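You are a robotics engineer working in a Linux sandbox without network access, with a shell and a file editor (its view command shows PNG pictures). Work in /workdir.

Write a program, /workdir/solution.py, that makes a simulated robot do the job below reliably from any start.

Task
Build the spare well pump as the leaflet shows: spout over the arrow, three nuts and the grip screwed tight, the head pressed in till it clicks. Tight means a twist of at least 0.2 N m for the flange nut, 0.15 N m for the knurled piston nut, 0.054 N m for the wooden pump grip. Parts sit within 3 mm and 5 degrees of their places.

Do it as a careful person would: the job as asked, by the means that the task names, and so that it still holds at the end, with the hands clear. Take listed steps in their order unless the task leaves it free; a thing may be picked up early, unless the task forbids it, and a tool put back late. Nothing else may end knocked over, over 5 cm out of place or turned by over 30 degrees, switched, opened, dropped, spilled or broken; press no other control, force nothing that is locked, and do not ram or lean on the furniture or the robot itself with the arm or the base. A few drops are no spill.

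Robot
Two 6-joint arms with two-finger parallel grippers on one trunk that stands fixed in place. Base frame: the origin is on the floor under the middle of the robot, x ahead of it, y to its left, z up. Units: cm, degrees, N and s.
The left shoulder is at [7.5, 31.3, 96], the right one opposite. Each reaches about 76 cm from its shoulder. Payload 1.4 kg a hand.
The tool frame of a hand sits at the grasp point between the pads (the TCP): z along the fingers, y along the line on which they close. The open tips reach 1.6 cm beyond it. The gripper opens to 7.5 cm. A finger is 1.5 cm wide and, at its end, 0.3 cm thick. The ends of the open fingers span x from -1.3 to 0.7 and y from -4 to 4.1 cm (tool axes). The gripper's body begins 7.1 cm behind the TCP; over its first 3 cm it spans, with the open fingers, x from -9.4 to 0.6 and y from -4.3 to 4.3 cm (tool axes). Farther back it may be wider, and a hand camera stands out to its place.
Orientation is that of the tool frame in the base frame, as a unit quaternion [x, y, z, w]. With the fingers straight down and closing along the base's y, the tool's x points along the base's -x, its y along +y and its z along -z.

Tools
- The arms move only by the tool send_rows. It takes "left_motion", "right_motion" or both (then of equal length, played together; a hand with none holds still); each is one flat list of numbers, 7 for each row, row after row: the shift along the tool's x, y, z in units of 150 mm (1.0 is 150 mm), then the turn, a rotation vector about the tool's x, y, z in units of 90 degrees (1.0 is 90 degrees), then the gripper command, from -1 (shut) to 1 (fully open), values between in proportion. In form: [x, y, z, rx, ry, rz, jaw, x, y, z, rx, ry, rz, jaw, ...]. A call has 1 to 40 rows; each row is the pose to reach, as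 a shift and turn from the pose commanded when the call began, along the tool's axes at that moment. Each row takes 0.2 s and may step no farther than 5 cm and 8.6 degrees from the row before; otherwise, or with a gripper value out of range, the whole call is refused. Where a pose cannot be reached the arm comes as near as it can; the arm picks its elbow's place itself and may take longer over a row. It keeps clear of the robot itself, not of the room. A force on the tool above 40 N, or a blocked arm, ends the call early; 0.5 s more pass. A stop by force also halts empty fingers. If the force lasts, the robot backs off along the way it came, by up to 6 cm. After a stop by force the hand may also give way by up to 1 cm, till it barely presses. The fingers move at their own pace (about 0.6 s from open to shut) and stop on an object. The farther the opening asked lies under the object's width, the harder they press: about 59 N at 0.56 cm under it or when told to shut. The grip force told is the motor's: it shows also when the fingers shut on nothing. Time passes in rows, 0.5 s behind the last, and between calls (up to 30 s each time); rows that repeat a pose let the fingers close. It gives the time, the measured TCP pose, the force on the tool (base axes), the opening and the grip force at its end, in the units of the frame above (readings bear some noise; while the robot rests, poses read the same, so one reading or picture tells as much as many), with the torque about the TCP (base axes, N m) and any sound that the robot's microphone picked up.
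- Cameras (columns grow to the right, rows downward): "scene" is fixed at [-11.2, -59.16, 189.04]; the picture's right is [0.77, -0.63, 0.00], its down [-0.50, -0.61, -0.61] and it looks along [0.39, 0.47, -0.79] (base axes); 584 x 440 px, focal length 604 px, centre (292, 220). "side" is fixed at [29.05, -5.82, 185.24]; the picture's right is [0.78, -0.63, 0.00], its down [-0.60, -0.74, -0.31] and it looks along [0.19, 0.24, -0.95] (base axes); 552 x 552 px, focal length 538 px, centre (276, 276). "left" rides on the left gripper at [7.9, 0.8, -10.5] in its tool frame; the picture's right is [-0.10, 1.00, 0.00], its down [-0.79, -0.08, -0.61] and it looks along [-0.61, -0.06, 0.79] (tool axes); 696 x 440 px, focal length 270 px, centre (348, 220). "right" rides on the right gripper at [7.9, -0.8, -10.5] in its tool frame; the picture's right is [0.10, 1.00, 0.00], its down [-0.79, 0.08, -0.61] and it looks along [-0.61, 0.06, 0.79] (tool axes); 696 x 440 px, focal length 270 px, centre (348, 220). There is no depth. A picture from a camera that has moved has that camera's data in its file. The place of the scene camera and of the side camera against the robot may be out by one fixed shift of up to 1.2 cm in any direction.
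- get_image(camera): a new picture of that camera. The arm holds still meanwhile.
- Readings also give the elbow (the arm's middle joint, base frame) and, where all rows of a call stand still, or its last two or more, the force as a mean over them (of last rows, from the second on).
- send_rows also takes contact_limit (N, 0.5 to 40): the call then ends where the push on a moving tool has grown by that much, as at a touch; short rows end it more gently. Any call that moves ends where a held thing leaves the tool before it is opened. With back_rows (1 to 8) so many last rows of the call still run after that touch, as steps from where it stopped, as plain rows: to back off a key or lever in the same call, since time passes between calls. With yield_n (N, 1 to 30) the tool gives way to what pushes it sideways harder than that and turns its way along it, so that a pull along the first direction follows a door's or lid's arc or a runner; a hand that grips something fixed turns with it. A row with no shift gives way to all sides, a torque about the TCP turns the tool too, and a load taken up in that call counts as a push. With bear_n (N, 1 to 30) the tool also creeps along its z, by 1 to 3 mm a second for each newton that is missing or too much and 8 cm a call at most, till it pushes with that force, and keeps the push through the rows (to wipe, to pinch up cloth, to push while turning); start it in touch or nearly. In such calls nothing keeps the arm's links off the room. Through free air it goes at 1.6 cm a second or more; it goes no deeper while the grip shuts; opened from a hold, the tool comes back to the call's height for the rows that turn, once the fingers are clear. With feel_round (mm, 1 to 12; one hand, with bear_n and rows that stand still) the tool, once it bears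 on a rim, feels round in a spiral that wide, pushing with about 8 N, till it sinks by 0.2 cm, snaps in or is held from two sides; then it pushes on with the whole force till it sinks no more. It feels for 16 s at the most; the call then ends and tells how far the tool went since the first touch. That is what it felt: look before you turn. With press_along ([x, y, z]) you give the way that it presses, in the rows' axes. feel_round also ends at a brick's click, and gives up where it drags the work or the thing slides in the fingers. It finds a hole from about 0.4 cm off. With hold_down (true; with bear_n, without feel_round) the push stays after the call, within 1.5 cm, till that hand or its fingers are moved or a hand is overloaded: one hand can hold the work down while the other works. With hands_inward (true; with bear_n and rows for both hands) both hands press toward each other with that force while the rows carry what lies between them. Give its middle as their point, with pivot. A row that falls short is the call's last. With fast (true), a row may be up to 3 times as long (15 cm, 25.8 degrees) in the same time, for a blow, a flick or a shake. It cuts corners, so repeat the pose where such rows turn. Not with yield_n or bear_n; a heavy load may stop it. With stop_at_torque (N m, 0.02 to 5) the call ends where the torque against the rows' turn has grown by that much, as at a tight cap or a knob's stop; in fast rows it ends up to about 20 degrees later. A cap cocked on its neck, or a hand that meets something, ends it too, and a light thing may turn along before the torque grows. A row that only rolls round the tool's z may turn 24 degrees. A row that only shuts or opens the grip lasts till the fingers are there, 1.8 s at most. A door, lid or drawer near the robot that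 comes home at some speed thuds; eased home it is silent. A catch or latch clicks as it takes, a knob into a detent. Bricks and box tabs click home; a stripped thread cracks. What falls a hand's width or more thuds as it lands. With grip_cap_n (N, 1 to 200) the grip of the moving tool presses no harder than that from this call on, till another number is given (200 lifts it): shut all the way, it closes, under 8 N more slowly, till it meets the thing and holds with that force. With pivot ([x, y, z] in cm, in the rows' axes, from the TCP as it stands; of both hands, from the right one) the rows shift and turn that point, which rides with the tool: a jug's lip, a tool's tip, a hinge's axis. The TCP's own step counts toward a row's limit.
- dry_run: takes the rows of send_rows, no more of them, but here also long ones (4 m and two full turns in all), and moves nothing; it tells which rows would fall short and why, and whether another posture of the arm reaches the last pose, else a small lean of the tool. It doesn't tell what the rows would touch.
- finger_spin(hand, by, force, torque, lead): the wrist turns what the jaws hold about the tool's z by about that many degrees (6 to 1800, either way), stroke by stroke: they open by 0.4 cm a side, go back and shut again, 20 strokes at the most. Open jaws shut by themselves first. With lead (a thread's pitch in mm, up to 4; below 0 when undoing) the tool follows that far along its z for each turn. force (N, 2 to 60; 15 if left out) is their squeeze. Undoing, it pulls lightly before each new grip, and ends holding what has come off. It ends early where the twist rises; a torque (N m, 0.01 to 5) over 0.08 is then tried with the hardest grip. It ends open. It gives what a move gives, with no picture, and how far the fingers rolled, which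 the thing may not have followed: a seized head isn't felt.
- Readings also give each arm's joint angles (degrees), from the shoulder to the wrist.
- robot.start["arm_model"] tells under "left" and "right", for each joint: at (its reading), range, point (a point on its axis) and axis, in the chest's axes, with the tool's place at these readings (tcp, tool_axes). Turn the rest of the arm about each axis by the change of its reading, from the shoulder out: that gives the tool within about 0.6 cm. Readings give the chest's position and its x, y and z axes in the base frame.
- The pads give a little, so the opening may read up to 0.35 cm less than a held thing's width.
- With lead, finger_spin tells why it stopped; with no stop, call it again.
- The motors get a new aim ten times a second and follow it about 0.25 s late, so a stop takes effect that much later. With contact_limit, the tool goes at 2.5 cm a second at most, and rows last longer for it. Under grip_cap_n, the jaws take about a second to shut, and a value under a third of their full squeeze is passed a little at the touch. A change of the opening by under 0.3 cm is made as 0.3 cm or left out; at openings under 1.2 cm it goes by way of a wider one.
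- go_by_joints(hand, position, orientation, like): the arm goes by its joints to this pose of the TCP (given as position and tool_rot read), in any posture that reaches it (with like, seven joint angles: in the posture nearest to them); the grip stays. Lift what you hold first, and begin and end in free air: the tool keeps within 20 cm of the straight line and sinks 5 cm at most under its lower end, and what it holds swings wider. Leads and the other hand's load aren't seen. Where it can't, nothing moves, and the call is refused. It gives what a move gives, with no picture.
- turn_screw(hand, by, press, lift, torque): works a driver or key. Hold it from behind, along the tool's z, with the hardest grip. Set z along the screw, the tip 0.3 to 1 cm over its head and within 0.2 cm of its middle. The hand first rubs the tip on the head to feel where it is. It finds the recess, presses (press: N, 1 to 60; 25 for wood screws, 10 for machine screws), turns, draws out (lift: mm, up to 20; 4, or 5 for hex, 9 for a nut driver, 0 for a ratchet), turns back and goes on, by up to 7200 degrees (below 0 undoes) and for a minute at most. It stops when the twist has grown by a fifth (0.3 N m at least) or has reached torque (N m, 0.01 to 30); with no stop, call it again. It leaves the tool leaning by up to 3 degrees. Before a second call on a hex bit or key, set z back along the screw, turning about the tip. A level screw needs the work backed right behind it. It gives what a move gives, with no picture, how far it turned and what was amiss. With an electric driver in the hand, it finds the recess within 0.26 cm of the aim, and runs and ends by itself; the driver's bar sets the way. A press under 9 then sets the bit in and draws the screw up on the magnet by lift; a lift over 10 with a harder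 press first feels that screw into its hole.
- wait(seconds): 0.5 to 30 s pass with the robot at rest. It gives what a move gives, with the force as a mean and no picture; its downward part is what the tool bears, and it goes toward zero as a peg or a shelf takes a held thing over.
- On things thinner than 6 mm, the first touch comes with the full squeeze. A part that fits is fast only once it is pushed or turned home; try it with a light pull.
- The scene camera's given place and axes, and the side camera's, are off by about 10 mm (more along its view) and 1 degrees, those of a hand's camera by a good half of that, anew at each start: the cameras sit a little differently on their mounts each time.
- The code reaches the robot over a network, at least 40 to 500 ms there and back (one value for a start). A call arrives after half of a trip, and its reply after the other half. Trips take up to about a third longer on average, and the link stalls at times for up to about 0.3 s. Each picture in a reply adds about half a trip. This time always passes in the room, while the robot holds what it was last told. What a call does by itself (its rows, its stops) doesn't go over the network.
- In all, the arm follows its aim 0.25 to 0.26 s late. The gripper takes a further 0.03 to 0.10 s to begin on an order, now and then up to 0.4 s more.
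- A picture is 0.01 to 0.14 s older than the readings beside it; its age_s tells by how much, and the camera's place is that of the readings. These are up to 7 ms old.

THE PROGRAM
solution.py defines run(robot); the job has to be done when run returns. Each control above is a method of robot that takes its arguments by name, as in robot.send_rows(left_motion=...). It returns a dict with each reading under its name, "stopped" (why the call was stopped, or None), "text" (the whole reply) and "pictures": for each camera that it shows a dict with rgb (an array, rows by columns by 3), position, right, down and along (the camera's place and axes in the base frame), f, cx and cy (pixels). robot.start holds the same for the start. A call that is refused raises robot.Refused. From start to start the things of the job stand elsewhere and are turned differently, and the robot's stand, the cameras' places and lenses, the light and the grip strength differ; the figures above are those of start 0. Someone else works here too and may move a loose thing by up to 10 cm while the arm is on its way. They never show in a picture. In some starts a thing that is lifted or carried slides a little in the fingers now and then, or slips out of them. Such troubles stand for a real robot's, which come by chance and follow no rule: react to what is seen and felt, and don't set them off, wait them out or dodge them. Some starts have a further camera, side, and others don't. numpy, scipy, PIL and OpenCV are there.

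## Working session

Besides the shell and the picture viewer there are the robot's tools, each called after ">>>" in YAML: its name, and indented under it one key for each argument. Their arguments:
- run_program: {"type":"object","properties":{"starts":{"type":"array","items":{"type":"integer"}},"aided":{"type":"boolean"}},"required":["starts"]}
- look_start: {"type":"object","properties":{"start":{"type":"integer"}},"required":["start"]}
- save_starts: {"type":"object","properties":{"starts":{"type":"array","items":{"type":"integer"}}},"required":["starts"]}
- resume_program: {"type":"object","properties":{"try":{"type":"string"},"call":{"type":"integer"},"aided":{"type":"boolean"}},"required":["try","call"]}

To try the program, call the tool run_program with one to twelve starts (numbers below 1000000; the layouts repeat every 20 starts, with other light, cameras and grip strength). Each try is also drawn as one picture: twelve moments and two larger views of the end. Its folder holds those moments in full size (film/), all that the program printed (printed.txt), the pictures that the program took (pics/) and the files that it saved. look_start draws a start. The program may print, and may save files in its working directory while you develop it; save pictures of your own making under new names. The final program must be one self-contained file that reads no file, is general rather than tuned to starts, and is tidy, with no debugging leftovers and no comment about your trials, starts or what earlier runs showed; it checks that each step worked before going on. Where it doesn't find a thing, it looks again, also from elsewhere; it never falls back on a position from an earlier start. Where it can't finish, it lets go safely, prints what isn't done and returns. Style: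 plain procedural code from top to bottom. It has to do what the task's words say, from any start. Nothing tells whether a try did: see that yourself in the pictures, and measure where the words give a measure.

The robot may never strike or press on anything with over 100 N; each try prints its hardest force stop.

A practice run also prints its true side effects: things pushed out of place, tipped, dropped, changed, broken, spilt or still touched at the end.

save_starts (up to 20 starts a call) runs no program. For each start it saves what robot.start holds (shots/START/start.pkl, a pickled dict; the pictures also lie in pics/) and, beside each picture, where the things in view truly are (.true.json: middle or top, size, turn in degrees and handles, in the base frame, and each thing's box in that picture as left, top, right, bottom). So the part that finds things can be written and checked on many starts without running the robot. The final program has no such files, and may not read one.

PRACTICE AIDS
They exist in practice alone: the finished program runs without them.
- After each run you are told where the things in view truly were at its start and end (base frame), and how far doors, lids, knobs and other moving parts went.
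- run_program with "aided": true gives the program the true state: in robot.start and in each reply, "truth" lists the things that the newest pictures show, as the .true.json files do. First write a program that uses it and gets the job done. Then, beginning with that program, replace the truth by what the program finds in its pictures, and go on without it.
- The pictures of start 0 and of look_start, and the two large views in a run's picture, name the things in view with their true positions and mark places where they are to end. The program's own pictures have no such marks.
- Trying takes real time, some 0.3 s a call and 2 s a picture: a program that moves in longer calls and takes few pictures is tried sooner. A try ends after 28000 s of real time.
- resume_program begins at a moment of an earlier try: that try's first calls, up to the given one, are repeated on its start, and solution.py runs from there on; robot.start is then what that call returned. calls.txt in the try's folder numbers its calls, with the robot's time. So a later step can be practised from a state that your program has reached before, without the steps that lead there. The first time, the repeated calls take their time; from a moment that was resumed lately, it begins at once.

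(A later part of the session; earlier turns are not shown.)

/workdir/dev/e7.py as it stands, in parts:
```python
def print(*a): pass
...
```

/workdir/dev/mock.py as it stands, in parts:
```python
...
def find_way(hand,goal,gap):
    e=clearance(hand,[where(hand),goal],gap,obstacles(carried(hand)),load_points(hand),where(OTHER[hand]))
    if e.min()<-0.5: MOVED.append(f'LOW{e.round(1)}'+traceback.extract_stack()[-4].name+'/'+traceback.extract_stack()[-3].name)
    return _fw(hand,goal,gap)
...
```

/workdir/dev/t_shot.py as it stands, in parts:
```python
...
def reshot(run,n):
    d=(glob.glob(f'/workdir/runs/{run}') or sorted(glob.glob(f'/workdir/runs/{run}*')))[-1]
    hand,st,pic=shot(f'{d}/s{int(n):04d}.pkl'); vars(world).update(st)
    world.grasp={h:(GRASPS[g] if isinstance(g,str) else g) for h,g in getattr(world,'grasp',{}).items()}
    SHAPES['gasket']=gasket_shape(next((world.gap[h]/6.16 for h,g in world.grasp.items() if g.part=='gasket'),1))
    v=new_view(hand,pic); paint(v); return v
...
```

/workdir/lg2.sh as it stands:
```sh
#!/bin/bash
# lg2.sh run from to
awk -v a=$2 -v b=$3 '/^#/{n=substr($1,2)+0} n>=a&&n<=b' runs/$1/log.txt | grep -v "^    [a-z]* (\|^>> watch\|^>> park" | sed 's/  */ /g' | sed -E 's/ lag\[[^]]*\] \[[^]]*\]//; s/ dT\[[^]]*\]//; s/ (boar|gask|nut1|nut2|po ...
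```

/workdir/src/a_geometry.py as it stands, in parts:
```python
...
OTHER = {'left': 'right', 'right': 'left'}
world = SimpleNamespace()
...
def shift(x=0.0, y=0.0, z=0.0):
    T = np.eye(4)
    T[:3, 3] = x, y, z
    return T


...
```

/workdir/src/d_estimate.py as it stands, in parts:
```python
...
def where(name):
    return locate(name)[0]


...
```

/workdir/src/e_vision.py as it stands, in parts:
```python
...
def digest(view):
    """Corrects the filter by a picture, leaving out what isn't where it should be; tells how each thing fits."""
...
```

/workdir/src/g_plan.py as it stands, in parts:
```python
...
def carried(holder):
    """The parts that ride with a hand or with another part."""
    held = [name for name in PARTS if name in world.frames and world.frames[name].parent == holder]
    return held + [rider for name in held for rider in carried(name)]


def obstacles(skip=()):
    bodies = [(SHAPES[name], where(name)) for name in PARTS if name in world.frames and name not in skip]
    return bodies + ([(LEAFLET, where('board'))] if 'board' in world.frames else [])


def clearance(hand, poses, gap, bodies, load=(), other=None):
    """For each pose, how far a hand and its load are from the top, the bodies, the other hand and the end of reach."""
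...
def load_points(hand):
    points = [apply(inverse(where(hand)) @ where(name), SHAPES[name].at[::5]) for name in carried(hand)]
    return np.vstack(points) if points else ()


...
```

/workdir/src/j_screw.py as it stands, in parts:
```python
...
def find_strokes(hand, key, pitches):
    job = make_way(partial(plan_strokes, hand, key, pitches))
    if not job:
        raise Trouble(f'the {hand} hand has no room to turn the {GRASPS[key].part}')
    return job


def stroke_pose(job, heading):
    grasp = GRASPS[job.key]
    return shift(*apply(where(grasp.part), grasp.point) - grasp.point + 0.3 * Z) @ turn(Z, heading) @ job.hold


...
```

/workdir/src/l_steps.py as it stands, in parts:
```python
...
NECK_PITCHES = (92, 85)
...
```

View /workdir/runs/063_start214/film/11_1607s.png

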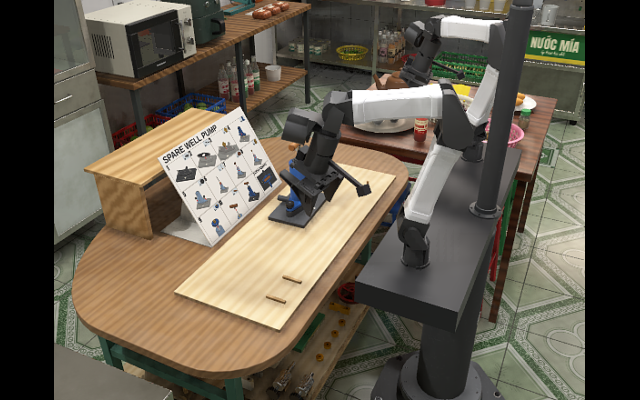

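```bash
cd /workdir; grep -n -i "trouble\|slipped\|not where\|no free\|too hard\|does not" runs/063_*/log.txt | cut -c1-200; cat runs/063_start214/printed.txt | tail -20; W=170 ./lg2.sh 063_start214 725 790
```

```text
runs/063_start204/log.txt:800:#578 SLIP the piston has slipped out of the right hand stopped in row 6 (right hand): the held thing left the tool; the commanded pose is now the measured one [] r (51.62
runs/063_start204/log.txt:801:!!!! Trouble('the piston has slipped out of the right hand') ['tighten_knurl', 'raise_piston', 'go', 'play', '<genexpr>', 'send', 'send']
runs/063_start204/log.txt:850:#609 SLIP the piston has slipped out of the right hand stopped in row 9 (right hand): the held thing left the tool; the commanded pose is now the measured one [] r (51.71
runs/063_start204/log.txt:851:!!!! Trouble('the piston has slipped out of the right hand') ['tighten_knurl', 'raise_piston', 'go', 'play', '<genexpr>', 'send', 'send']
runs/063_start207/log.txt:119:#68 SLIP the nut1 has slipped out of the left hand stopped in row 1 (left hand): the held thing left the tool; the commanded pose is now the measured one [] l (37.92 3.77
runs/063_start207/log.txt:120:!!!! Trouble('the nut1 has slipped out of the left hand') ['place_foot', 'move_aside', 'set_down', 'settle', 'go', 'play', '<genexpr>', 'send', 'send']
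runs/063_start207/log.txt:522:!!!! Trouble('the nut2 does not run down its thread') ['tighten_nuts', 'run_down']
runs/063_start207/log.txt:701:!!!! Trouble('the seal is not where it should be') ['thread_on', 'bring_in', 'fetch', 'pick', 'reach', 'expect']
runs/063_start214/log.txt:1042:!!!! Trouble('the left hand finds no free way') ['screw_on_grip', 'tighten_grip', 'begin_strokes', 'travel']
runs/063_start219/log.txt:617:!!!! Trouble('the fingers press too hard on the rod') ['insert_piston', 'bring_in', 'fetch', 'move_aside', 'stand_piston']
While trying to screw the grip on: the left hand finds no free way.
The pump is built.
t 1606 calls 870 real 2374
#725 look l head:253/96 pist:99/100 left:206/100 |
#726 look r head:405/97 pist:122/96 righ:275/100 |
>> expect head 253/0.96/0.83 405/0.97/0.60
 head depth 6.90 (-0.04 -0.00 15.62 tilt0.5@-124 yaw147.5)
== s11 call 726 t 1282 real 1771
>>>> screw the grip on
>> reach right grip (37.23 -20.09 76.23 h89.6 p44.5 r0.8)
#727 t1286 l n8 (26.97 37.86 100.84 h-10.2 p20.0 r-0.2) F[-1.4, -0.1, -1.5] T[-0.04, 0.03, -0.02] g7.49/0.2 
#728 t1288 r n1 (47.18 1.32 94.64 h39.5 p44.0 r-0.0) F[-0.2, -0.1, 0.5] T[0.01, -0.01, 0.03] g3.99/0.1 
#729 t1290 r n8 (37.12 -23.14 79.00 h89.3 p44.3 r0.9) F[-3.0, 0.3, 0.4] T[-0.02, 0.06, 0.0] g3.99/0.1 
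#730 look r grip:205/92 righ:245/94 |
>> expect grip 205/0.92/0.53
#731 t1293 r n2 (37.11 -21.33 77.22 h90.4 p44.4 r0.4) F[0.1, -0.5, 0.6] T[0.02, 0.01, 0.0] g3.99/0.0 
#732 look r grip:221/91 righ:244/90 |
#733 t1295 r n1 (37.25 -20.30 76.21 h90.4 p44.5 r0.5) F[-0.1, 0.1, 0.8] T[0.03, 0.01, 0.01] g3.99/0.1 
#734 t1296 r n1 (37.25 -20.27 76.22 h90.5 p44.5 r0.4) F[0.1, -0.9, 0.5] T[0.02, 0.03, -0.01] g3.99/0.0 
#735 t1297 r n1 (37.17 -20.15 76.21 h90.0 p44.6 r1.0) F[-0.5, 0.4, 0.6] T[0.0, -0.02, -0.01] g3.99/0.0 
#736 t1299 r n3 (37.20 -20.11 76.21 h90.0 p44.6 r0.9) F[-0.1, -0.2, 1.8] T[-0.01, 0.0, -0.02] g2.08/55.0  
#737 t1300 r n2 (37.00 -20.04 79.59 h90.1 p44.6 r1.1) F[0.9, -0.4, -1.4] T[0.04, 0.0, 0.01] g2.08/55.2 
#738 look r grip:259/98 righ:197/84 | grip d[0.02 0.15 0.02] off[-13.92 -24.29 -19.15] tilt0.5
>> expect grip 259/0.98/0.62
#739 t1304 r n9 (47.24 1.62 101.21 h38.0 p44.4 r0.1) F[-3.5, -1.8, -2.2] T[0.03, -0.02, 0.04] g2.08/55.1 
#740 t1306 r n1 (50.51 4.03 100.95 h45.0 p44.8 r1.6) F[-3.5, -3.1, -2.2] T[0.01, -0.02, -0.05] g2.08/55.0 
#741 t1309 l n9 (43.68 10.37 101.81 h-39.7 p64.7 r0.1) F[-2.8, -0.3, -0.5] T[-0.03, 0.03, 0.08] g7.49/0.1 
#742 look l head:417/96 grip:286/98 pist:142/100 left:248/100 | grip d[-0.05 -0.04 -0.01] off[-0.32 -0.35 2.27] tilt0.4
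#743 look r head:454/99 grip:256/97 pist:170/100 righ:197/90 | grip d[-0.01 0.02 -0. ] off[-0.34 -0.32 2.27] tilt0.7
>> expect grip 286/0.98/0.21 256/0.97/0.37
>> enter right grip
#744 t1312 r n1 (50.66 4.10 99.17 h45.1 p44.5 r2.1) F[1.6, 0.8, 0.7] T[-0.07, 0.02, -0.02] g2.08/55.0 
#745 t1313 r n1 (50.89 4.37 99.02 h45.2 p44.8 r2.1) F[-4.6, -2.3, -3.3] T[0.03, -0.03, 0.0] g2.08/55.2 
#746 t1314 r n1 (50.89 4.37 99.03 h45.2 p44.8 r2.1) F[-0.5, -0.3, -0.4] T[-0.01, 0.0, -0.02] g2.08/55.1 
#747 t1315 r n1 (50.81 4.42 98.70 h44.8 p44.9 r2.4) F[3.3, 1.5, -0.4] T[-0.02, 0.03, 0.0] g2.08/55.1 
#748 t1316 r n1 (50.95 4.46 99.29 h44.7 p45.2 r2.3) F[-2.3, -0.7, -1.4] T[0.02, 0.01, 0.02] g2.08/55.2 
#749 t1317 r n1 (50.94 4.42 99.26 h45.0 p45.2 r2.3) F[-0.1, -1.0, 0.5] T[0.02, -0.01, -0.01] g2.08/55.1 
#750 t1318 r n1 (50.79 4.40 99.02 h45.0 p44.9 r2.3) F[2.7, 2.4, 0.6] T[0.0, 0.01, 0.03] g2.08/55.2 
#751 t1320 r n1 (50.78 4.39 99.00 h45.0 p44.9 r2.3) F[1.0, 1.2, 0.8] T[0.01, 0.0, -0.03] g2.08/54.8 
#752 look l head:418/94 grip:290/93 pist:140/100 left:254/98 | grip d[-0.03 -0.03 -0.06] off[-0.09 0.07 0.24] tilt0.2
#753 look r head:542/97 grip:261/100 pist:161/99 righ:197/90 | grip d[ 0.02 -0.01 0.01] off[-0.03 0.03 0.24] tilt0.1
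>> sinks right grip 0.7
#754 t1324 r n7 (50.82 4.29 97.84 h45.0 p44.7 r2.3) F[3.3, 2.5, 0.1] T[-0.01, 0.03, 0.0] g2.08/55.1 
#755 look l head:418/96 grip:291/94 pist:97/100 left:256/100 | grip d[-0.03 -0.03 -0.01] off[-0.01 -0.01 -0.89] tilt0.4
#756 look r head:501/97 grip:261/95 pist:103/99 righ:197/88 | grip d[-0.03 0.02 0.02] off[-0.01 -0.01 -0.87] tilt0.2
#757 t1327 r n5 (50.80 4.52 97.60 h45.0 p45.2 r2.4) F[1.7, 2.0, 3.7] T[-0.04, 0.17, 0.02] g2.08/55.3 
#758 look l head:414/97 grip:286/94 pist:88/100 left:257/100 | grip d[0.02 0.01 0.05] off[-0.04 0.03 -1.02] tilt0.5
>> nudged ['barrel']
#759 look r head:536/97 grip:271/99 pist:98/98 righ:193/93 | grip d[ 0. -0.01 0.01] off[-0.08 -0.1 -0.85] tilt0.5
>> begin_strokes left neck -80 0 p92
#760 t1331 r n2 (50.87 4.44 97.54 h44.9 p44.9 r2.3) F[-1.9, -2.3, -0.4] T[0.01, -0.01, -0.02] g3.96/0.0  
#761 t1332 r n3 (48.99 2.26 100.24 h44.8 p44.8 r2.2) F[0.9, 0.2, -0.1] T[0.03, -0.02, -0.01] g3.96/0.0 
!!!! Trouble('the left hand finds no free way') ['screw_on_grip', 'tighten_grip', 'begin_strokes', 'travel']
>> free_hands 
#762 t1335 l n9 (27.15 38.04 101.13 h-9.9 p20.4 r-0.1) F[0.1, 0.2, 0.8] T[-0.02, -0.02, 0.05] g7.49/0.0 
#763 t1337 r n1 (47.02 0.67 100.61 h44.9 p44.7 r2.4) F[2.8, 1.6, 0.7] T[0.03, -0.04, 0.03] g3.96/0.0 
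#764 t1340 r n12 (26.97 -38.37 101.02 h9.6 p20.0 r0.3) F[0.0, 2.1, -1.1] T[-0.03, 0.0, -0.03] g3.96/0.0 
#765 t1343 l n8 (30.10 9.88 106.22 h-0.1 p18.1 r0.1) F[-2.2, 1.6, -2.0] T[0.0, 0.02, -0.03] g0.0/37.2 
#767 t1346 l n5 (33.92 15.07 99.94 h34.8 p10.0 r0.1) F[-1.5, 0.4, -0.1] T[0.02, 0.0, -0.03] g7.46/0.0 
#769 t1349 l n5 (37.81 28.11 99.97 h0.3 p14.7 r0.3) F[-2.1, 0.0, -1.4] T[-0.01, 0.04, 0.04] g0.0/41.6 
#771 t1353 l n8 (36.03 22.01 100.95 h-64.8 p17.7 r0.1) F[-1.7, 0.6, -0.4] T[-0.02, -0.01, 0.02] g7.49/0.0 
#773 t1356 l n7 (26.96 38.05 100.98 h-10.3 p19.8 r0.0) F[0.7, 0.6, -0.5] T[0.02, -0.02, -0.03] g7.49/0.0 
#774 t1359 r n8 (29.93 -10.14 105.96 h0.5 p18.0 r0.2) F[-0.5, -0.6, -1.1] T[0.01, -0.03, 0.04] g0.0/42.5 
#776 t1362 r n5 (33.86 -15.31 99.97 h-34.8 p10.2 r-0.0) F[0.2, 0.5, 0.6] T[-0.03, 0.04, 0.0] g7.49/0.1 
#778 t1365 r n5 (37.90 -28.24 99.79 h-0.1 p15.1 r-0.2) F[2.6, 0.9, 1.1] T[-0.01, 0.03, -0.03] g0.0/40.3 
#780 t1369 r n8 (36.04 -22.11 100.91 h64.6 p18.0 r0.2) F[1.4, 0.1, 0.2] T[-0.02, -0.04, -0.03] g7.49/0.1 
#782 t1372 r n7 (26.96 -37.91 100.97 h10.2 p20.0 r0.0) F[-1.0, 0.1, -1.8] T[0.02, -0.08, 0.01] g7.49/0.0 
>> search []
>> search []
>> search []
>> search []
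 nut1 (50.66 10.95 77.83 tilt0.7@84 yaw17.8) foot 
 nut2 (51.35 -2.21 77.83 tilt0.4@141 yaw16.0) foot 
== survey3 call 782 t 1372 real 1846
>>>> screw the grip on
>> reach right grip (50.97 4.29 97.75 h44.1 p49.5 r0.4)
#783 t1377 r n12 (46.50 0.51 100.55 h38.2 p49.4 r0.3) F[-4.8, -1.4, -1.7] T[0.0, -0.02, 0.0] g3.99/0.2 
#784 t1378 r n1 (48.56 2.11 100.34 h43.8 p49.9 r0.7) F[-4.1, -1.2, -0.7] T[0.01, 0.02, -0.02] g3.99/0.0 
#785 look r head:439/95 grip:193/93 righ:259/95 |
>> expect grip 193/0.93/0.13
#786 t1380 r n2 (50.04 3.34 98.70 h43.8 p49.8 r0.5) F[-3.3, -1.9, -2.2] T[0.03, 0.01, 0.01] g3.99/0.0 
#787 look r head:504/89 grip:245/100 pist:82/95 righ:259/87 |
#788 t1382 r n1 (50.82 4.25 97.78 h44.2 p49.8 r0.5) F[-1.6, -1.8, 0.7] T[-0.03, 0.0, 0.02] g3.99/0.0 
#789 t1384 r n1 (51.01 4.23 97.84 h44.1 p49.9 r0.5) F[-5.4, -3.1, -0.9] T[-0.02, -0.04, 0.01] g3.99/0.1 
#790 t1386 r n3 (51.01 4.28 97.86 h44.2 p49.9 r0.6) F[1.3, 0.5, 1.0] T[-0.06, 0.03, -0.03] g2.08/54.5  
```

```bash
cd /workdir; cat dev/t_j2.py; cat dev/hook.py | head -120; cat mk.sh; cat dev/x7.py
```

```text
exec(open('/workdir/dev/t_shot.py').read().split("if __name__")[0])
run=sys.argv[1]; ims=[]
for n in sys.argv[2:]:
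    v=reshot(run,n); a=bearing(where('foot')[:3,0]); p=where('foot')[:2,3]
    things_may_slide(1); t0=time.time(); r=digest(v)
    print(n,f"yaw {a:.1f} -> {bearing(where('foot')[:3,0]):.1f} d{where('foot')[:2,3]-p} off{off_centre('grip') if 'grip' in world.frames else ''} {time.time()-t0:.1f}s",rep(r))
    ims.append(cv2.resize(draw(v,k=3,gamma=0.8),(835,528),interpolation=cv2.INTER_AREA))
if len(ims)>=4: cv2.imwrite('/workdir/v/a.png',np.vstack([np.hstack(ims[:2]),np.hstack(ims[2:4])]))


# ================= dev hooks
import pickle, os, time, json
np.set_printoptions(precision=2, suppress=True, linewidth=200)
DEV = SimpleNamespace(calls=0, log=None, truth=None, n=0, save=True, t0=time.time(), cap=4800, fails=99)
TN={'pump foot':'foot','rubber gasket':'gasket','brass poppet':'poppet','pump barrel':'barrel','pump piston':'piston','leather seal':'seal','flange nut':'nut','knurled piston nut':'knurl','pump head':'head','wooden pump grip':'grip','pump board':'board'}
def L(*a):
    if DEV.log is None: DEV.log = open('log.txt', 'w')
    print(*a, file=DEV.log, flush=True)
def P(*a):
    print(*a); L(*a)
def extra(r):
    return [l for l in r['text'].split('\n') if l.strip() and not l.startswith(('t:', 'left_', 'right_', 'chest', 'left joints allow', 'right joints allow', 'stops so far', 'stopped in'))]
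def hp(T):
    return f'({T[0,3]:.2f} {T[1,3]:.2f} {T[2,3]:.2f} h{heading_of(T):.1f} p{between(T[:3,2],-Z):.1f} r{np.degrees(np.arcsin(T[2,1])):.1f})'
class Rob:
    def __init__(s, r): s.r = r; s.start = r.start; s.Refused = r.Refused
    def __getattr__(s, n):
        f = getattr(s.r, n)
        def g(**k):
            DEV.calls += 1
            if time.time() - DEV.t0 > DEV.cap: P('dev: real-time cap'); raise Stop()
            r = f(**k); DEV.last = r
            if 'truth' in r and r['truth']: DEV.truth = r['truth']
            if n == 'get_image': DEV.pic = r['pictures'][k['camera']]
            return r
        return g
_send = send
def send(legs, **o):
    try: d = _send(legs, **o)
    except Trouble as e:
        r = world.reply; L(f"#{DEV.calls} SLIP", e, r['stopped'], extra(r), *[f"{h[0]} {hp(where(h))} g{r[h+'_finger_gap']}/{r[h+'_grip_force']}" for h in legs]); raise
    r = world.reply
    for h, rows in legs.items():
        e = world.read[h] @ inverse(rows[-1][0])
        L(f"#{DEV.calls} t{r['t']:.0f} {h[0]} n{len(rows)} {hp(where(h))} lag{world.read[h][:3,3]-rows[-1][0][:3,3]} {step_of(e)[3:].round(1)} F{r[h+'_force']} T{r[h+'_wrist_torque']} g{r[h+'_finger_gap']}/{r[h+'_grip_force']}", o or '', r['stopped'] or '', extra(r) or '')
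    return d
def draw(view, k=2):
    im = cv2.resize((view.rgb[:,:,::-1]**0.8*255).astype(np.uint8), None, fx=k, fy=k, interpolation=cv2.INTER_CUBIC)
    bodies = scene_bodies({})
    for (body,T),(idx,o) in zip(bodies, visible_edges(view,bodies,bodies)):
        if body is CARRIAGE or not len(idx): continue
        for u in trace(view,body,T,idx).pixels: cv2.circle(im,tuple(((u+0.5)*k-0.5).round().astype(int)),1,(0,255,0),-1)
    return im[::-1,::-1].copy()
def rep(r): return ' '.join(f'{n[:4]}:{v.size:.0f}/{v.met*100:.0f}'+(f'/t{v.tint*100:.0f}!' if poor(v) else '') for n,v in r.items() if v.size>60 or n in HANDS)
def pp(T): return f'({T[0,3]:.2f} {T[1,3]:.2f} {T[2,3]:.2f} tilt{between(T[:3,2],Z):.1f}@{bearing(T[:3,2]):.0f} yaw{bearing(T[:3,0]):.1f})'
_look = look
def look(hand):
    before = where(hand); bh = {n: where(n) for h in HANDS for n in carried(h)[:1] if n in SEATS}
    v = _look(hand)
    L(f'#{DEV.calls} look {hand[0]} dT{step_of(inverse(before)@where(hand))}', rep(v.report), '|', *[f'{n} d{where(n)[:3,3]-T[:3,3]} off{where(n)[:3,3]-entry(n)} tilt{between(where(n)[:3,2],Z):.1f}' for n,T in bh.items()])
    if DEV.save: cv2.imwrite(f'o{DEV.calls:04d}.jpg', draw(v))
    return v
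def truth(*names):
    for t in DEV.truth or ():
        if TN.get(t['name']) in names or not names: P('   truth', {k: v for k, v in t.items() if k not in ('box', 'size')})
def checkpoint(tag):
    d = dict(vars(world)); d.pop('robot'); d['calls'] = DEV.calls
    pickle.dump(d, open(f'ck_{tag}.pkl', 'wb')); P(f"== {tag} call {DEV.calls} t {world.reply['t']:.0f} real {time.time()-DEV.t0:.0f}")
def restore(robot, path):
    d = pickle.load(open('/workdir/runs/' + path, 'rb')); DEV.calls = d.pop('calls'); vars(world).update(d); world.robot = Rob(robot); note(robot.start); world.grasp = getattr(world, 'grasp', {})
def snap(cam):
    world.robot.get_image(camera=cam)
_picture = picture
def picture(hand):
    d = dict(vars(world)); d.pop('robot'); d['reply'] = {k: v for k, v in d['reply'].items() if k != 'pictures'}
    d.pop('views', None); d.pop('done', None)
    state = pickle.dumps(d)
    v = _picture(hand)
    if DEV.save:
        pic = dict(DEV.pic); pic['rgb'] = cv2.imencode('.png', np.asarray(pic['rgb']), [cv2.IMWRITE_PNG_COMPRESSION, 1])[1]
        pickle.dump((hand, state, pic), open(f's{DEV.calls:04d}.pkl', 'wb'))
    return v
def rel(n, b='foot'): P(n, 'on', b, pp(inverse(where(b)) @ where(n)))

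def _logged(name, fmt):
    f = globals()[name]
    def g(*a, **k):
        L(f'>> {name}', fmt(*a)); return f(*a, **k)
    globals()[name] = g
_logged('reach', lambda h, k, hold: f'{h} {k} {hp(where(GRASPS[k].part) @ hold)}')
_logged('drag', lambda k, w, h, hold: f'{k} {w} {h} foot {pp(where("foot"))} guess {pp(dragged(where("foot"), k, w)[-1])}')
_logged('find_foot', lambda h, g, s: f'guess {pp(g)}')
_logged('begin_strokes', lambda h, j: f'{h} {j.key} {j.first} {j.last} p{between(j.hold[:3,2],-Z):.0f}')
_logged('set_down', lambda h, *a: f'{h} {world.grasp[h].part}')
_logged('park', lambda h, *a: h)
_logged('watch', lambda h, *a: h)
_logged('examine', lambda n: n)
_logged('enter', lambda h, n, *a: f'{h} {n}')
_logged('sinks', lambda h, n, hd, d: f'{h} {n} {d}')
_hs = hard_stroke
def hard_stroke(h, j, e):
    v = _hs(h, j, e); L(f'>> felt {h} {j.key} {v:.2f}'); return v
_tg = twist_grip
def twist_grip(h, o):
    v = _tg(h, o); L(f'>> felt {h} grip {v:.2f}'); return v
_nd = nudged
def nudged(v, n, s):
    r = _nd(v, n, s)
    if r: L('>> nudged', r)
    return r
_logged('free_hands', lambda: '')
_logged('search', lambda n, v: n)
_logged('expect', lambda n, *v: n + ' ' + ' '.join(f'{x.report[n].size:.0f}/{x.report[n].met:.2f}/{x.report[n].tint:.2f}' for x in v if n in x.report))
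_logged('lay', lambda n, T: f'{n} {pp(T)}')
_logged('seat', lambda n, d, *a: f'{n} {d:.2f}')
_survey = survey
def survey(views):
    _survey(views)
    for n in PARTS:
        if n in world.frames: L('   ', n, pp(where(n)), world.frames[n].parent, world.misses[n] or '')
    checkpoint(f'survey{world.surveys}')
def _step(i, step):
    f = step.action
    def g():
        L(f'>>>> {step.label}')
        try: f()
        except Exception as e:
            import traceback; L('!!!!', repr(e), [x.name for x in traceback.extract_tb(e.__traceback__) if x.name != 'g'])
#!/bin/bash
cd /workdir; cat src/[a-z]*.py dev/hook.py dev/$1.py > solution.py; python -m py_compile solution.py
def run(robot):
    DEV.fails=4; full(robot)
```

```bash
cd /workdir; W=190 ./lg2.sh 063_start204 560 625; echo; W=190 ./lg2.sh 063_start207 300 370
```

```text
#560 t710 l n7 (51.53 -0.88 97.72 h-45.0 p47.6 r0.2) F[0.4, 0.0, -0.2] T[0.02, 0.02, 0.0] g2.26/33.2 
#561 look r pist:153/98 righ:283/97 | knurl d[ 0.03 -0.02 0.13] off[-0.08 -0.05 -0.5 ] tilt0.9
#562 look l head:211/96 grip:94/91 pist:213/100 left:243/98 | knurl d[ 0.02 -0.02 -0.03] off[-0.01 -0.02 -0.53] tilt0.5
#563 t714 l n14 (51.70 -0.93 92.45 h-44.8 p47.5 r0.1) F[-1.0, -0.1, 0.1] T[0.01, -0.01, 0.02] g2.26/33.0 
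#564 look r righ:283/97 | knurl d[ 0.08 -0.07 -0.03] off[ 0.2 -0.19 -5.9 ] tilt0.7
#565 look l head:213/96 grip:99/94 pist:140/97 left:243/100 | knurl d[ 0.01 -0.02 -0.02] off[ 0.28 -0.27 -5.92] tilt0.4
#566 t716 l n3 (51.68 -0.90 92.08 h-45.0 p47.3 r0.1) F[-2.3, 0.8, 0.0] T[-0.03, -0.08, -0.01] g2.26/33.2 
#567 t717 l n2 (51.74 -0.90 91.95 h-44.9 p47.6 r0.1) F[0.9, 0.7, 0.7] T[0.02, -0.01, 0.03] g4.25/0.0  
#568 t718 l n2 (49.67 1.13 94.51 h-44.8 p47.7 r0.1) F[3.2, -2.8, -0.8] T[-0.01, -0.01, 0.03] g4.25/0.1 
>> seat knurl 14.10
#569 look r pist:196/99 righ:283/97 |
#570 look l head:196/96 grip:87/96 pist:215/99 left:284/100 |
 knurl depth 14.10 (-0.08 0.12 8.44 tilt0.8@-51 yaw139.2)
== s9 call 570 t 718 real 1174
>>>> tighten the knurled nut
>> reach right piston (51.62 -1.08 94.51 h70.0 p84.4 r-0.7)
#571 t722 l n12 (26.80 38.07 100.73 h-10.0 p20.1 r0.1) F[-1.4, -1.4, -1.8] T[0.07, -0.04, 0.03] g4.25/0.0 
#572 t724 r n5 (50.15 -4.81 94.74 h70.0 p84.1 r-0.5) F[-2.7, -1.2, 0.6] T[-0.01, 0.05, -0.04] g2.61/0.1 
#573 look r pist:210/100 righ:247/96 |
>> expect piston 210/1.00/1.00
#574 t725 r n2 (51.06 -2.46 94.73 h70.1 p84.6 r-0.8) F[-3.7, -1.7, 2.7] T[0.0, -0.04, 0.03] g2.61/0.0 
#575 look r pist:123/85 righ:247/94 |
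#576 t726 r n1 (51.54 -1.11 94.50 h69.9 p84.6 r-0.8) F[-2.3, 0.1, 0.4] T[-0.01, -0.01, 0.0] g2.61/0.1 
#577 t728 r n3 (51.55 -1.13 94.46 h70.0 p84.3 r-0.4) F[-1.5, -0.6, -1.1] T[0.01, -0.08, 0.0] g0.74/55.7  
#578 SLIP the piston has slipped out of the right hand stopped in row 6 (right hand): the held thing left the tool; the commanded pose is now the measured one [] r (51.62 -1.07 98.69 h70.1 p
!!!! Trouble('the piston has slipped out of the right hand') ['tighten_knurl', 'raise_piston', 'go', 'play', '<genexpr>', 'send', 'send']
>> free_hands 
#579 t733 r n12 (26.77 -37.94 101.49 h9.1 p17.6 r-0.4) F[1.2, 0.5, 0.4] T[0.0, -0.01, -0.05] g0.0/42.2 
#580 t734 r n1 (27.00 -38.10 100.99 h10.2 p19.6 r0.0) F[1.8, -0.2, 0.9] T[0.0, 0.03, -0.02] g0.0/42.2 
#581 t735 l n3 (35.69 44.08 98.95 h-24.8 p20.3 r0.4) F[-3.0, -2.1, -1.5] T[0.01, -0.04, 0.05] g7.45/0.1 
#583 t738 l n5 (43.51 29.93 97.77 h-35.0 p24.9 r0.1) F[0.0, -0.4, 0.1] T[0.03, 0.01, -0.01] g0.0/43.4 
#584 t738 l n1 (44.18 30.02 98.05 h-34.9 p25.2 r0.4) F[-3.4, -1.2, -1.6] T[-0.01, -0.01, -0.02] g0.0/43.3 
#586 t741 l n5 (30.35 20.07 98.08 h-10.3 p0.3 r0.0) F[1.2, -0.3, 1.5] T[-0.04, 0.03, -0.03] g7.49/0.1 
#588 t743 l n4 (38.16 8.19 101.92 h-15.1 p25.1 r-0.1) F[1.7, -3.3, 1.9] T[0.04, 0.05, 0.03] g0.0/38.0 
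#590 t746 l n9 (27.25 38.18 101.22 h-10.0 p20.3 r0.1) F[-0.1, -1.1, -0.2] T[-0.01, -0.06, 0.05] g0.0/37.8 
#591 t747 r n3 (35.68 -43.94 98.69 h24.9 p19.8 r0.3) F[-1.9, 1.9, -2.0] T[-0.03, 0.06, 0.01] g7.49/0.1 
#592 t748 r n1 (36.19 -44.08 99.16 h25.1 p20.2 r-0.1) F[-1.7, 0.2, -0.8] T[0.0, -0.02, 0.0] g7.49/0.0 
#594 t750 r n4 (44.11 -29.84 98.52 h35.4 p25.1 r-0.2) F[-3.8, 0.3, -1.6] T[0.01, -0.01, 0.01] g0.0/39.0 
#595 t751 r n1 (44.05 -30.04 97.97 h35.2 p25.1 r-0.1) F[3.8, 0.0, 1.2] T[-0.04, 0.01, 0.0] g0.0/39.4 
#597 t753 r n5 (30.20 -19.97 97.92 h10.1 p0.4 r0.0) F[1.9, 0.2, 0.0] T[-0.04, -0.03, 0.03] g7.49/0.0 
#599 t755 r n4 (38.14 -7.98 101.71 h14.8 p24.7 r0.1) F[-3.3, -1.3, -1.4] T[0.06, -0.04, 0.03] g0.0/43.2 
#601 t758 r n8 (27.00 -38.02 100.86 h9.5 p20.4 r-0.0) F[-1.3, 0.5, -1.7] T[-0.04, -0.01, -0.06] g0.0/44.0 
>> search []
>> search []
>> search ['piston']
>> seat piston 10.20
>> search []
 nut1 (52.11 5.67 77.87 tilt0.4@76 yaw-56.9) foot 
 nut2 (51.35 -7.53 77.88 tilt0.7@85 yaw32.9) foot 
== survey2 call 601 t 758 real 1207
>>>> tighten the knurled nut
>> reach right piston (51.48 -1.02 94.43 h70.0 p84.6 r0.1)
#602 t763 r n11 (50.29 -5.06 94.67 h69.5 p84.6 r0.0) F[-2.9, -1.1, 0.9] T[-0.02, 0.03, 0.01] g2.61/0.1 
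#603 look r pist:187/99 righ:247/94 |
>> expect piston 187/0.99/1.00
#604 t764 r n2 (51.05 -2.54 94.52 h67.9 p84.5 r-0.1) F[-3.1, -1.5, 1.0] T[0.0, -0.01, 0.01] g2.61/0.1 
#605 look r pist:201/98 righ:247/88 |
#606 t765 r n1 (51.69 -1.32 94.43 h67.8 p84.6 r0.0) F[-2.1, -1.2, 1.1] T[-0.01, -0.04, 0.01] g2.61/0.1 
#607 t766 r n1 (51.48 -0.95 94.39 h68.3 p84.7 r0.3) F[-1.1, -0.4, 0.3] T[0.01, 0.0, 0.03] g2.61/0.1 
#608 t767 r n3 (51.45 -0.94 94.32 h68.1 p84.6 r0.3) F[1.7, -0.2, -0.3] T[-0.01, -0.03, 0.03] g0.74/55.6  
#609 SLIP the piston has slipped out of the right hand stopped in row 9 (right hand): the held thing left the tool; the commanded pose is now the measured one [] r (51.71 -0.91 100.57 h68.1 
!!!! Trouble('the piston has slipped out of the right hand') ['tighten_knurl', 'raise_piston', 'go', 'play', '<genexpr>', 'send', 'send']
>> free_hands 
#610 t771 r n1 (49.59 -2.30 100.08 h67.9 p84.2 r0.5) F[4.1, 1.6, -1.6] T[0.0, 0.06, -0.04] g0.0/43.1 
#611 t774 r n11 (26.81 -37.68 101.41 h9.5 p17.7 r-0.1) F[-1.7, 0.8, -1.9] T[0.02, -0.06, -0.01] g0.0/43.0 
#612 t774 r n1 (26.87 -38.30 101.08 h9.9 p19.7 r-0.3) F[1.4, 0.4, 0.0] T[0.0, 0.01, -0.04] g0.0/43.4 
#613 t777 l n8 (30.16 10.35 106.27 h-0.0 p18.3 r-0.1) F[-1.7, 2.3, -2.6] T[-0.03, -0.01, 0.01] g0.0/37.5 
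#614 t778 l n1 (30.07 10.02 106.06 h-0.1 p18.1 r-0.0) F[0.1, 0.9, -0.1] T[0.0, 0.01, 0.0] g0.0/37.4 
#616 t780 l n5 (34.04 15.03 99.96 h35.0 p10.2 r0.3) F[1.4, -0.9, 1.5] T[0.03, 0.02, -0.01] g7.45/0.0 
#618 t782 l n5 (38.04 27.79 99.90 h0.3 p14.8 r0.2) F[-3.2, -1.0, -1.5] T[0.01, 0.04, 0.03] g0.0/43.3 
#620 t785 l n8 (36.04 22.00 100.97 h-64.7 p17.8 r0.3) F[1.3, 0.7, 1.0] T[-0.02, 0.02, 0.04] g7.45/0.0 
#622 t788 l n7 (26.96 37.88 100.94 h-10.0 p20.0 r0.2) F[-2.5, -0.5, -1.9] T[0.02, -0.05, 0.01] g7.45/0.0 
#623 t790 r n7 (29.84 -10.09 106.32 h0.3 p17.8 r-0.1) F[-1.8, -1.2, -2.0] T[0.03, 0.0, 0.03] g0.0/43.0 
#625 t792 r n5 (33.81 -15.31 100.13 h-34.7 p10.3 r-0.4) F[1.4, -0.2, 1.4] T[-0.01, 0.02, -0.01] g7.49/0.1 

#300 t368 r n3 (48.55 -2.85 83.48 h54.9 p49.6 r0.5) F[2.1, 1.4, -1.4] T[0.02, -0.02, -0.03] g4.39/0.0 
>> seat nut2 0.97
>> expect nut2 166/0.99/0.76 231/0.99/0.99
 nut2 depth 1.06 (-0.05 6.64 5.34 tilt0.4@-176 yaw-148.7)
== s5 call 302 t 368 real 628
>>>> tighten the flange nuts
>> begin_strokes left nut1 -10 -85 p60
#303 t371 l n3 (42.22 16.34 84.17 h-27.5 p60.2 r-0.1) F[2.0, -1.3, -1.1] T[0.0, -0.08, 0.04] g4.0/0.0 
#304 t372 l n3 (47.42 15.91 82.29 h-47.4 p60.1 r0.2) F[-2.6, 0.7, 1.7] T[0.02, -0.02, 0.05] g4.0/0.1 
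#305 look l head:103/97 grip:108/96 left:207/100 |
>> expect nut1 179/0.99/0.83
#306 t373 l n2 (49.03 13.99 80.77 h-47.5 p60.0 r-0.0) F[-2.0, -0.2, 1.7] T[0.01, -0.02, -0.01] g4.0/0.1 
#307 t374 l n1 (49.17 13.99 80.83 h-47.5 p60.1 r0.2) F[-0.2, -0.6, 2.1] T[0.03, 0.06, -0.03] g4.0/0.0 
#308 t375 l n1 (49.10 14.04 80.73 h-47.4 p60.0 r0.0) F[-0.4, 0.2, 0.2] T[0.03, -0.01, -0.04] g4.0/0.1 
#309 t377 l n6 (48.84 13.58 80.68 h-10.3 p60.1 r0.1) F[0.3, -0.5, -0.6] T[0.0, -0.04, -0.02] g4.0/0.0 {'fast': True} 
>> begin_strokes right nut2 90 40 p50
#310 t378 r n2 (49.54 -2.43 82.89 h64.8 p50.1 r-0.4) F[-2.5, -0.7, 0.1] T[0.0, -0.04, -0.03] g3.98/0.1 
#311 look r righ:268/100 |
>> expect nut2 241/0.98/0.99
#312 t379 r n2 (50.50 -0.52 80.86 h65.3 p50.0 r-0.1) F[-2.1, -1.1, 1.7] T[-0.05, 0.03, 0.01] g3.98/0.0 
#313 t380 r n1 (50.48 -0.47 80.85 h65.3 p50.0 r-0.1) F[-1.4, -1.1, -0.2] T[-0.01, -0.01, 0.01] g3.98/0.1 
#314 t381 r n1 (50.49 -0.28 80.79 h65.0 p49.9 r-0.2) F[1.1, 1.1, 0.3] T[0.01, 0.04, 0.07] g3.98/0.0 
#315 t383 r n6 (50.82 -0.48 80.81 h90.0 p50.1 r-0.2) F[-5.1, -1.0, 0.2] T[-0.01, 0.01, -0.04] g3.98/0.0 {'fast': True} 
#316 t392 l n36 (48.93 13.58 80.75 h-10.0 p60.1 r0.2) F[-0.7, -0.2, -0.9] T[0.01, -0.01, -0.06] g3.98/0.0 {'fast': True} 
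#316 t392 r n36 (50.72 -0.44 80.94 h89.9 p50.1 r-0.3) F[-3.4, -0.7, 0.0] T[-0.02, -0.02, -0.05] g4.08/0.0 {'fast': True} 
#317 look l head:330/97 left:263/100 |
#318 look r righ:268/98 |
#319 t401 l n36 (48.90 13.62 80.70 h-10.1 p60.2 r0.1) F[-0.1, 0.6, -2.7] T[-0.04, -0.05, 0.01] g4.06/0.1 {'fast': True} 
#319 t401 r n36 (50.73 -0.41 80.78 h89.9 p50.3 r-0.3) F[-4.6, -0.6, 0.4] T[-0.06, -0.05, -0.01] g4.06/0.0 {'fast': True} 
#320 look l head:321/97 left:263/100 |
#321 look r righ:268/100 |
#322 t411 l n36 (48.95 13.61 80.48 h-10.0 p59.9 r0.1) F[0.7, -0.3, -0.1] T[-0.01, 0.06, 0.0] g3.98/0.1 {'fast': True} 
#322 t411 r n36 (50.84 -0.38 80.77 h90.1 p50.2 r0.0) F[-4.8, -1.2, 0.3] T[-0.06, -0.05, -0.04] g4.06/0.1 {'fast': True} 
#323 look l head:315/98 left:263/98 |
#324 look r righ:268/100 |
#325 t421 l n36 (48.88 13.60 80.41 h-10.1 p60.0 r-0.0) F[-1.2, -0.3, -1.5] T[-0.03, -0.03, -0.02] g4.06/0.1 {'fast': True} 
#325 t421 r n36 (50.82 -0.45 80.71 h89.9 p50.1 r-0.3) F[-4.6, -0.7, 0.7] T[0.02, -0.03, -0.02] g4.06/0.0 {'fast': True} 
#326 look l head:328/97 left:263/100 |
#327 look r righ:268/100 |
#328 t431 l n36 (48.89 13.59 80.50 h-10.1 p60.3 r0.2) F[0.0, -0.1, 1.7] T[0.01, 0.0, -0.05] g3.98/0.0 {'fast': True} 
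#328 t431 r n36 (50.77 -0.49 80.65 h90.0 p50.1 r-0.3) F[-4.0, -1.6, 0.9] T[-0.04, -0.06, -0.04] g4.06/0.1 {'fast': True} 
#329 look l head:318/94 left:263/100 |
#330 look r righ:268/100 |
#331 t440 l n36 (48.95 13.57 80.40 h-10.3 p60.2 r-0.0) F[0.8, 0.2, -0.6] T[-0.02, -0.01, -0.04] g4.06/0.2 {'fast': True} 
#331 t440 r n36 (50.83 -0.39 80.54 h89.9 p50.0 r-0.2) F[-3.1, -1.3, 0.0] T[0.01, -0.04, 0.0] g4.06/0.2 {'fast': True} 
#332 look l head:324/97 left:263/100 |
#333 look r righ:268/95 |
#334 t450 l n36 (48.97 13.61 80.41 h-10.0 p60.3 r0.1) F[-1.3, 0.9, 1.0] T[-0.04, -0.03, -0.04] g4.0/0.0 {'fast': True} 
#334 t450 r n36 (50.78 -0.47 80.51 h89.9 p49.8 r-0.3) F[-4.2, -1.2, 0.6] T[0.04, -0.02, -0.02] g4.06/0.1 {'fast': True} 
#335 look l head:311/98 left:263/98 |
#336 look r righ:268/98 |
#337 t460 l n36 (48.91 13.63 80.26 h-10.1 p60.3 r-0.1) F[0.1, 0.0, 0.8] T[0.01, 0.04, -0.04] g4.06/0.2 {'fast': True} 
#337 t460 r n36 (50.72 -0.42 80.54 h89.9 p50.0 r-0.4) F[-2.3, -0.4, 0.6] T[0.0, -0.02, -0.04] g4.06/0.0 {'fast': True} 
#338 look l head:323/96 left:263/100 |
#339 look r righ:268/94 |
!!!! Trouble('the nut2 does not run down its thread') ['tighten_nuts', 'run_down']
>> free_hands 
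#340 t462 l n2 (48.92 13.70 80.21 h-9.9 p60.2 r0.1) F[0.5, 0.1, 0.3] T[-0.01, -0.01, 0.03] g5.46/0.1  
#341 t463 l n3 (45.59 14.20 82.22 h-10.0 p60.3 r0.0) F[2.9, -0.8, -3.3] T[-0.03, -0.06, -0.06] g5.46/0.0 
#342 t464 r n2 (50.58 -0.43 80.37 h90.0 p49.9 r-0.2) F[2.0, 0.5, -1.0] T[0.01, 0.04, 0.0] g5.46/0.1  
#343 t466 r n3 (50.72 -3.80 82.80 h89.9 p49.9 r-0.1) F[0.3, 0.6, -0.3] T[-0.05, -0.02, -0.01] g5.46/0.0 
#344 t468 l n9 (27.08 37.88 101.09 h-9.7 p19.9 r0.1) F[-2.1, -1.0, -2.1] T[0.01, -0.04, 0.02] g5.46/0.1 
#345 t471 r n12 (27.20 -38.19 100.96 h10.2 p20.5 r0.2) F[0.3, 0.2, -0.7] T[0.0, -0.03, 0.01] g5.46/0.0 
#346 t474 l n8 (29.93 10.07 106.04 h-0.1 p18.1 r-0.2) F[-1.5, 3.3, -2.0] T[-0.04, -0.02, 0.02] g0.0/36.9 
#348 t476 l n5 (33.89 15.04 100.06 h35.0 p10.1 r0.3) F[2.5, -1.3, 1.5] T[0.01, 0.08, -0.02] g7.49/0.0 
#350 t479 l n5 (37.83 27.85 100.18 h0.2 p14.7 r-0.0) F[-2.4, 0.1, -1.9] T[0.04, 0.0, 0.02] g0.0/36.1 
#352 t482 l n8 (36.04 21.92 101.09 h-64.8 p17.8 r0.1) F[3.5, 0.3, 1.4] T[-0.02, 0.01, -0.03] g7.49/0.0 
#354 t484 l n7 (26.91 37.92 101.16 h-10.2 p19.9 r0.2) F[1.9, 1.0, 1.5] T[0.0, 0.02, -0.03] g7.49/0.1 
#355 t487 r n8 (30.07 -10.29 105.97 h0.2 p18.2 r0.2) F[-2.1, -1.7, -2.4] T[0.0, -0.04, -0.02] g0.0/38.6 
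#357 t490 r n5 (34.00 -15.19 99.93 h-34.7 p10.1 r0.0) F[2.0, 0.1, 1.7] T[0.0, 0.03, 0.02] g7.49/0.1 
#359 t492 r n5 (37.97 -28.25 100.13 h-0.0 p14.8 r0.1) F[-2.8, 0.2, -0.8] T[-0.01, -0.03, -0.06] g0.0/33.5 
#361 t495 r n8 (36.18 -22.18 101.00 h64.9 p18.1 r-0.2) F[-2.2, 0.1, 0.6] T[-0.02, -0.03, -0.04] g7.49/0.0 
#363 t497 r n7 (27.26 -38.20 101.00 h10.6 p20.3 r-0.1) F[2.1, -1.0, 2.5] T[0.01, 0.01, 0.02] g7.49/0.0 
>> nudged ['nut2']
>> search []
>> search []
>> search []
>> search []
 nut1 (49.75 13.47 78.07 tilt0.2@34 yaw-84.5) foot 
 nut2 (50.74 0.31 78.26 tilt0.5@174 yaw35.6) foot 
== survey3 call 363 t 497 real 880
>>>> tighten the flange nuts
>> begin_strokes left nut1 -10 -85 p60
#364 t502 l n9 (47.32 15.98 81.67 h-47.4 p60.1 r0.1) F[-2.2, 0.4, 2.1] T[0.02, 0.08, 0.06] g4.0/0.2 
#365 look l head:90/96 grip:112/95 left:263/100 |
>> expect nut1 176/0.98/0.75
#366 t503 l n2 (49.05 14.05 80.18 h-47.7 p60.1 r-0.1) F[-2.1, 0.5, 1.9] T[0.0, 0.01, -0.03] g4.0/0.1 
#367 t504 l n1 (49.11 14.04 80.22 h-47.6 p60.2 r-0.1) F[-0.9, 1.0, 0.5] T[0.01, -0.01, 0.0] g4.0/0.1 
#368 t505 l n1 (49.23 14.03 80.07 h-47.3 p59.8 r0.1) F[-0.5, -0.1, 1.7] T[0.03, 0.07, 0.0] g4.0/0.0 
#369 t507 l n6 (48.98 13.59 80.18 h-10.2 p60.0 r0.1) F[-0.4, -0.1, 0.8] T[-0.02, -0.01, -0.04] g4.0/0.0 {'fast': True} 
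#370 t516 l n36 (48.95 13.58 80.19 h-10.1 p60.0 r0.0) F[-1.4, 0.6, 0.0] T[-0.01, 0.02, -0.05] g4.0/0.1 {'fast': True} 
```

```bash
cd /workdir; sed -n 1,40p dev/t_shot.py; cat > dev/t_k.py <<'E'
exec(open('/workdir/dev/t_shot.py').read().split("if __name__")[0])
v=reshot('063_start214',759); digest(v)
job=find_strokes('left','neck',NECK_PITCHES); job.first,job.last=job.last,job.first
print(job.first,job.last)
mid=(job.first+job.last)/2
goal=stroke_pose(job,mid)@shift(z=-3)
hand='left'
start, bodies, load, other = where(hand), obstacles(carried(hand)), load_points(hand), where(OTHER[hand])
for gap in (job.gap, world.gap[hand]):
    print(gap, clearance(hand,[start,goal,stroke_pose(job,mid),goal@shift(z=-3)],gap,bodies,load,other))
    print(find_way(hand,goal,gap) is not None)
E
cd dev; python t_k.py
```

```text
exec(open('/workdir/dev/off.py').read())
def reshot(run,n):
    d=(glob.glob(f'/workdir/runs/{run}') or sorted(glob.glob(f'/workdir/runs/{run}*')))[-1]
    hand,st,pic=shot(f'{d}/s{int(n):04d}.pkl'); vars(world).update(st)
    world.grasp={h:(GRASPS[g] if isinstance(g,str) else g) for h,g in getattr(world,'grasp',{}).items()}
    SHAPES['gasket']=gasket_shape(next((world.gap[h]/6.16 for h,g in world.grasp.items() if g.part=='gasket'),1))
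    v=new_view(hand,pic); paint(v); return v
def nextshot(run,n):
    hand,st,pic=shot(f'/workdir/runs/{run}/s{int(n):04d}.pkl')
    for h in HANDS: note_pose(h,st['read'][h])
    world.gap=st['gap']; v=new_view(hand,pic); paint(v); return v
def shots(run,a,b): return [n for n in sorted(int(f[-8:-4]) for f in glob.glob(f'/workdir/runs/{run}/s0*.pkl')) if a<=n<=b]
if __name__=='__main__':
  ims=[]
  for n in sys.argv[2:]:
    v=reshot(sys.argv[1],n); t0=time.time(); r=digest(v); print(n,f'{time.time()-t0:.1f}s',rep(r))
    for h,g in world.grasp.items(): print('   ',h,g.part,'tilt',round(between(where(g.part)[:3,2],Z),1),apply(world.frames[g.part].T,g.point)-g.pads)
    ims.append(draw(v)[100:700,400:1000])
  cv2.imwrite('/workdir/v/a.png',np.hstack(ims))
-80 0
2.1799999999999997 [ 3.66 -1.04  0.27 -3.27]
False
7.49 [ 3.42 -1.04  1.14 -3.27]
False
```

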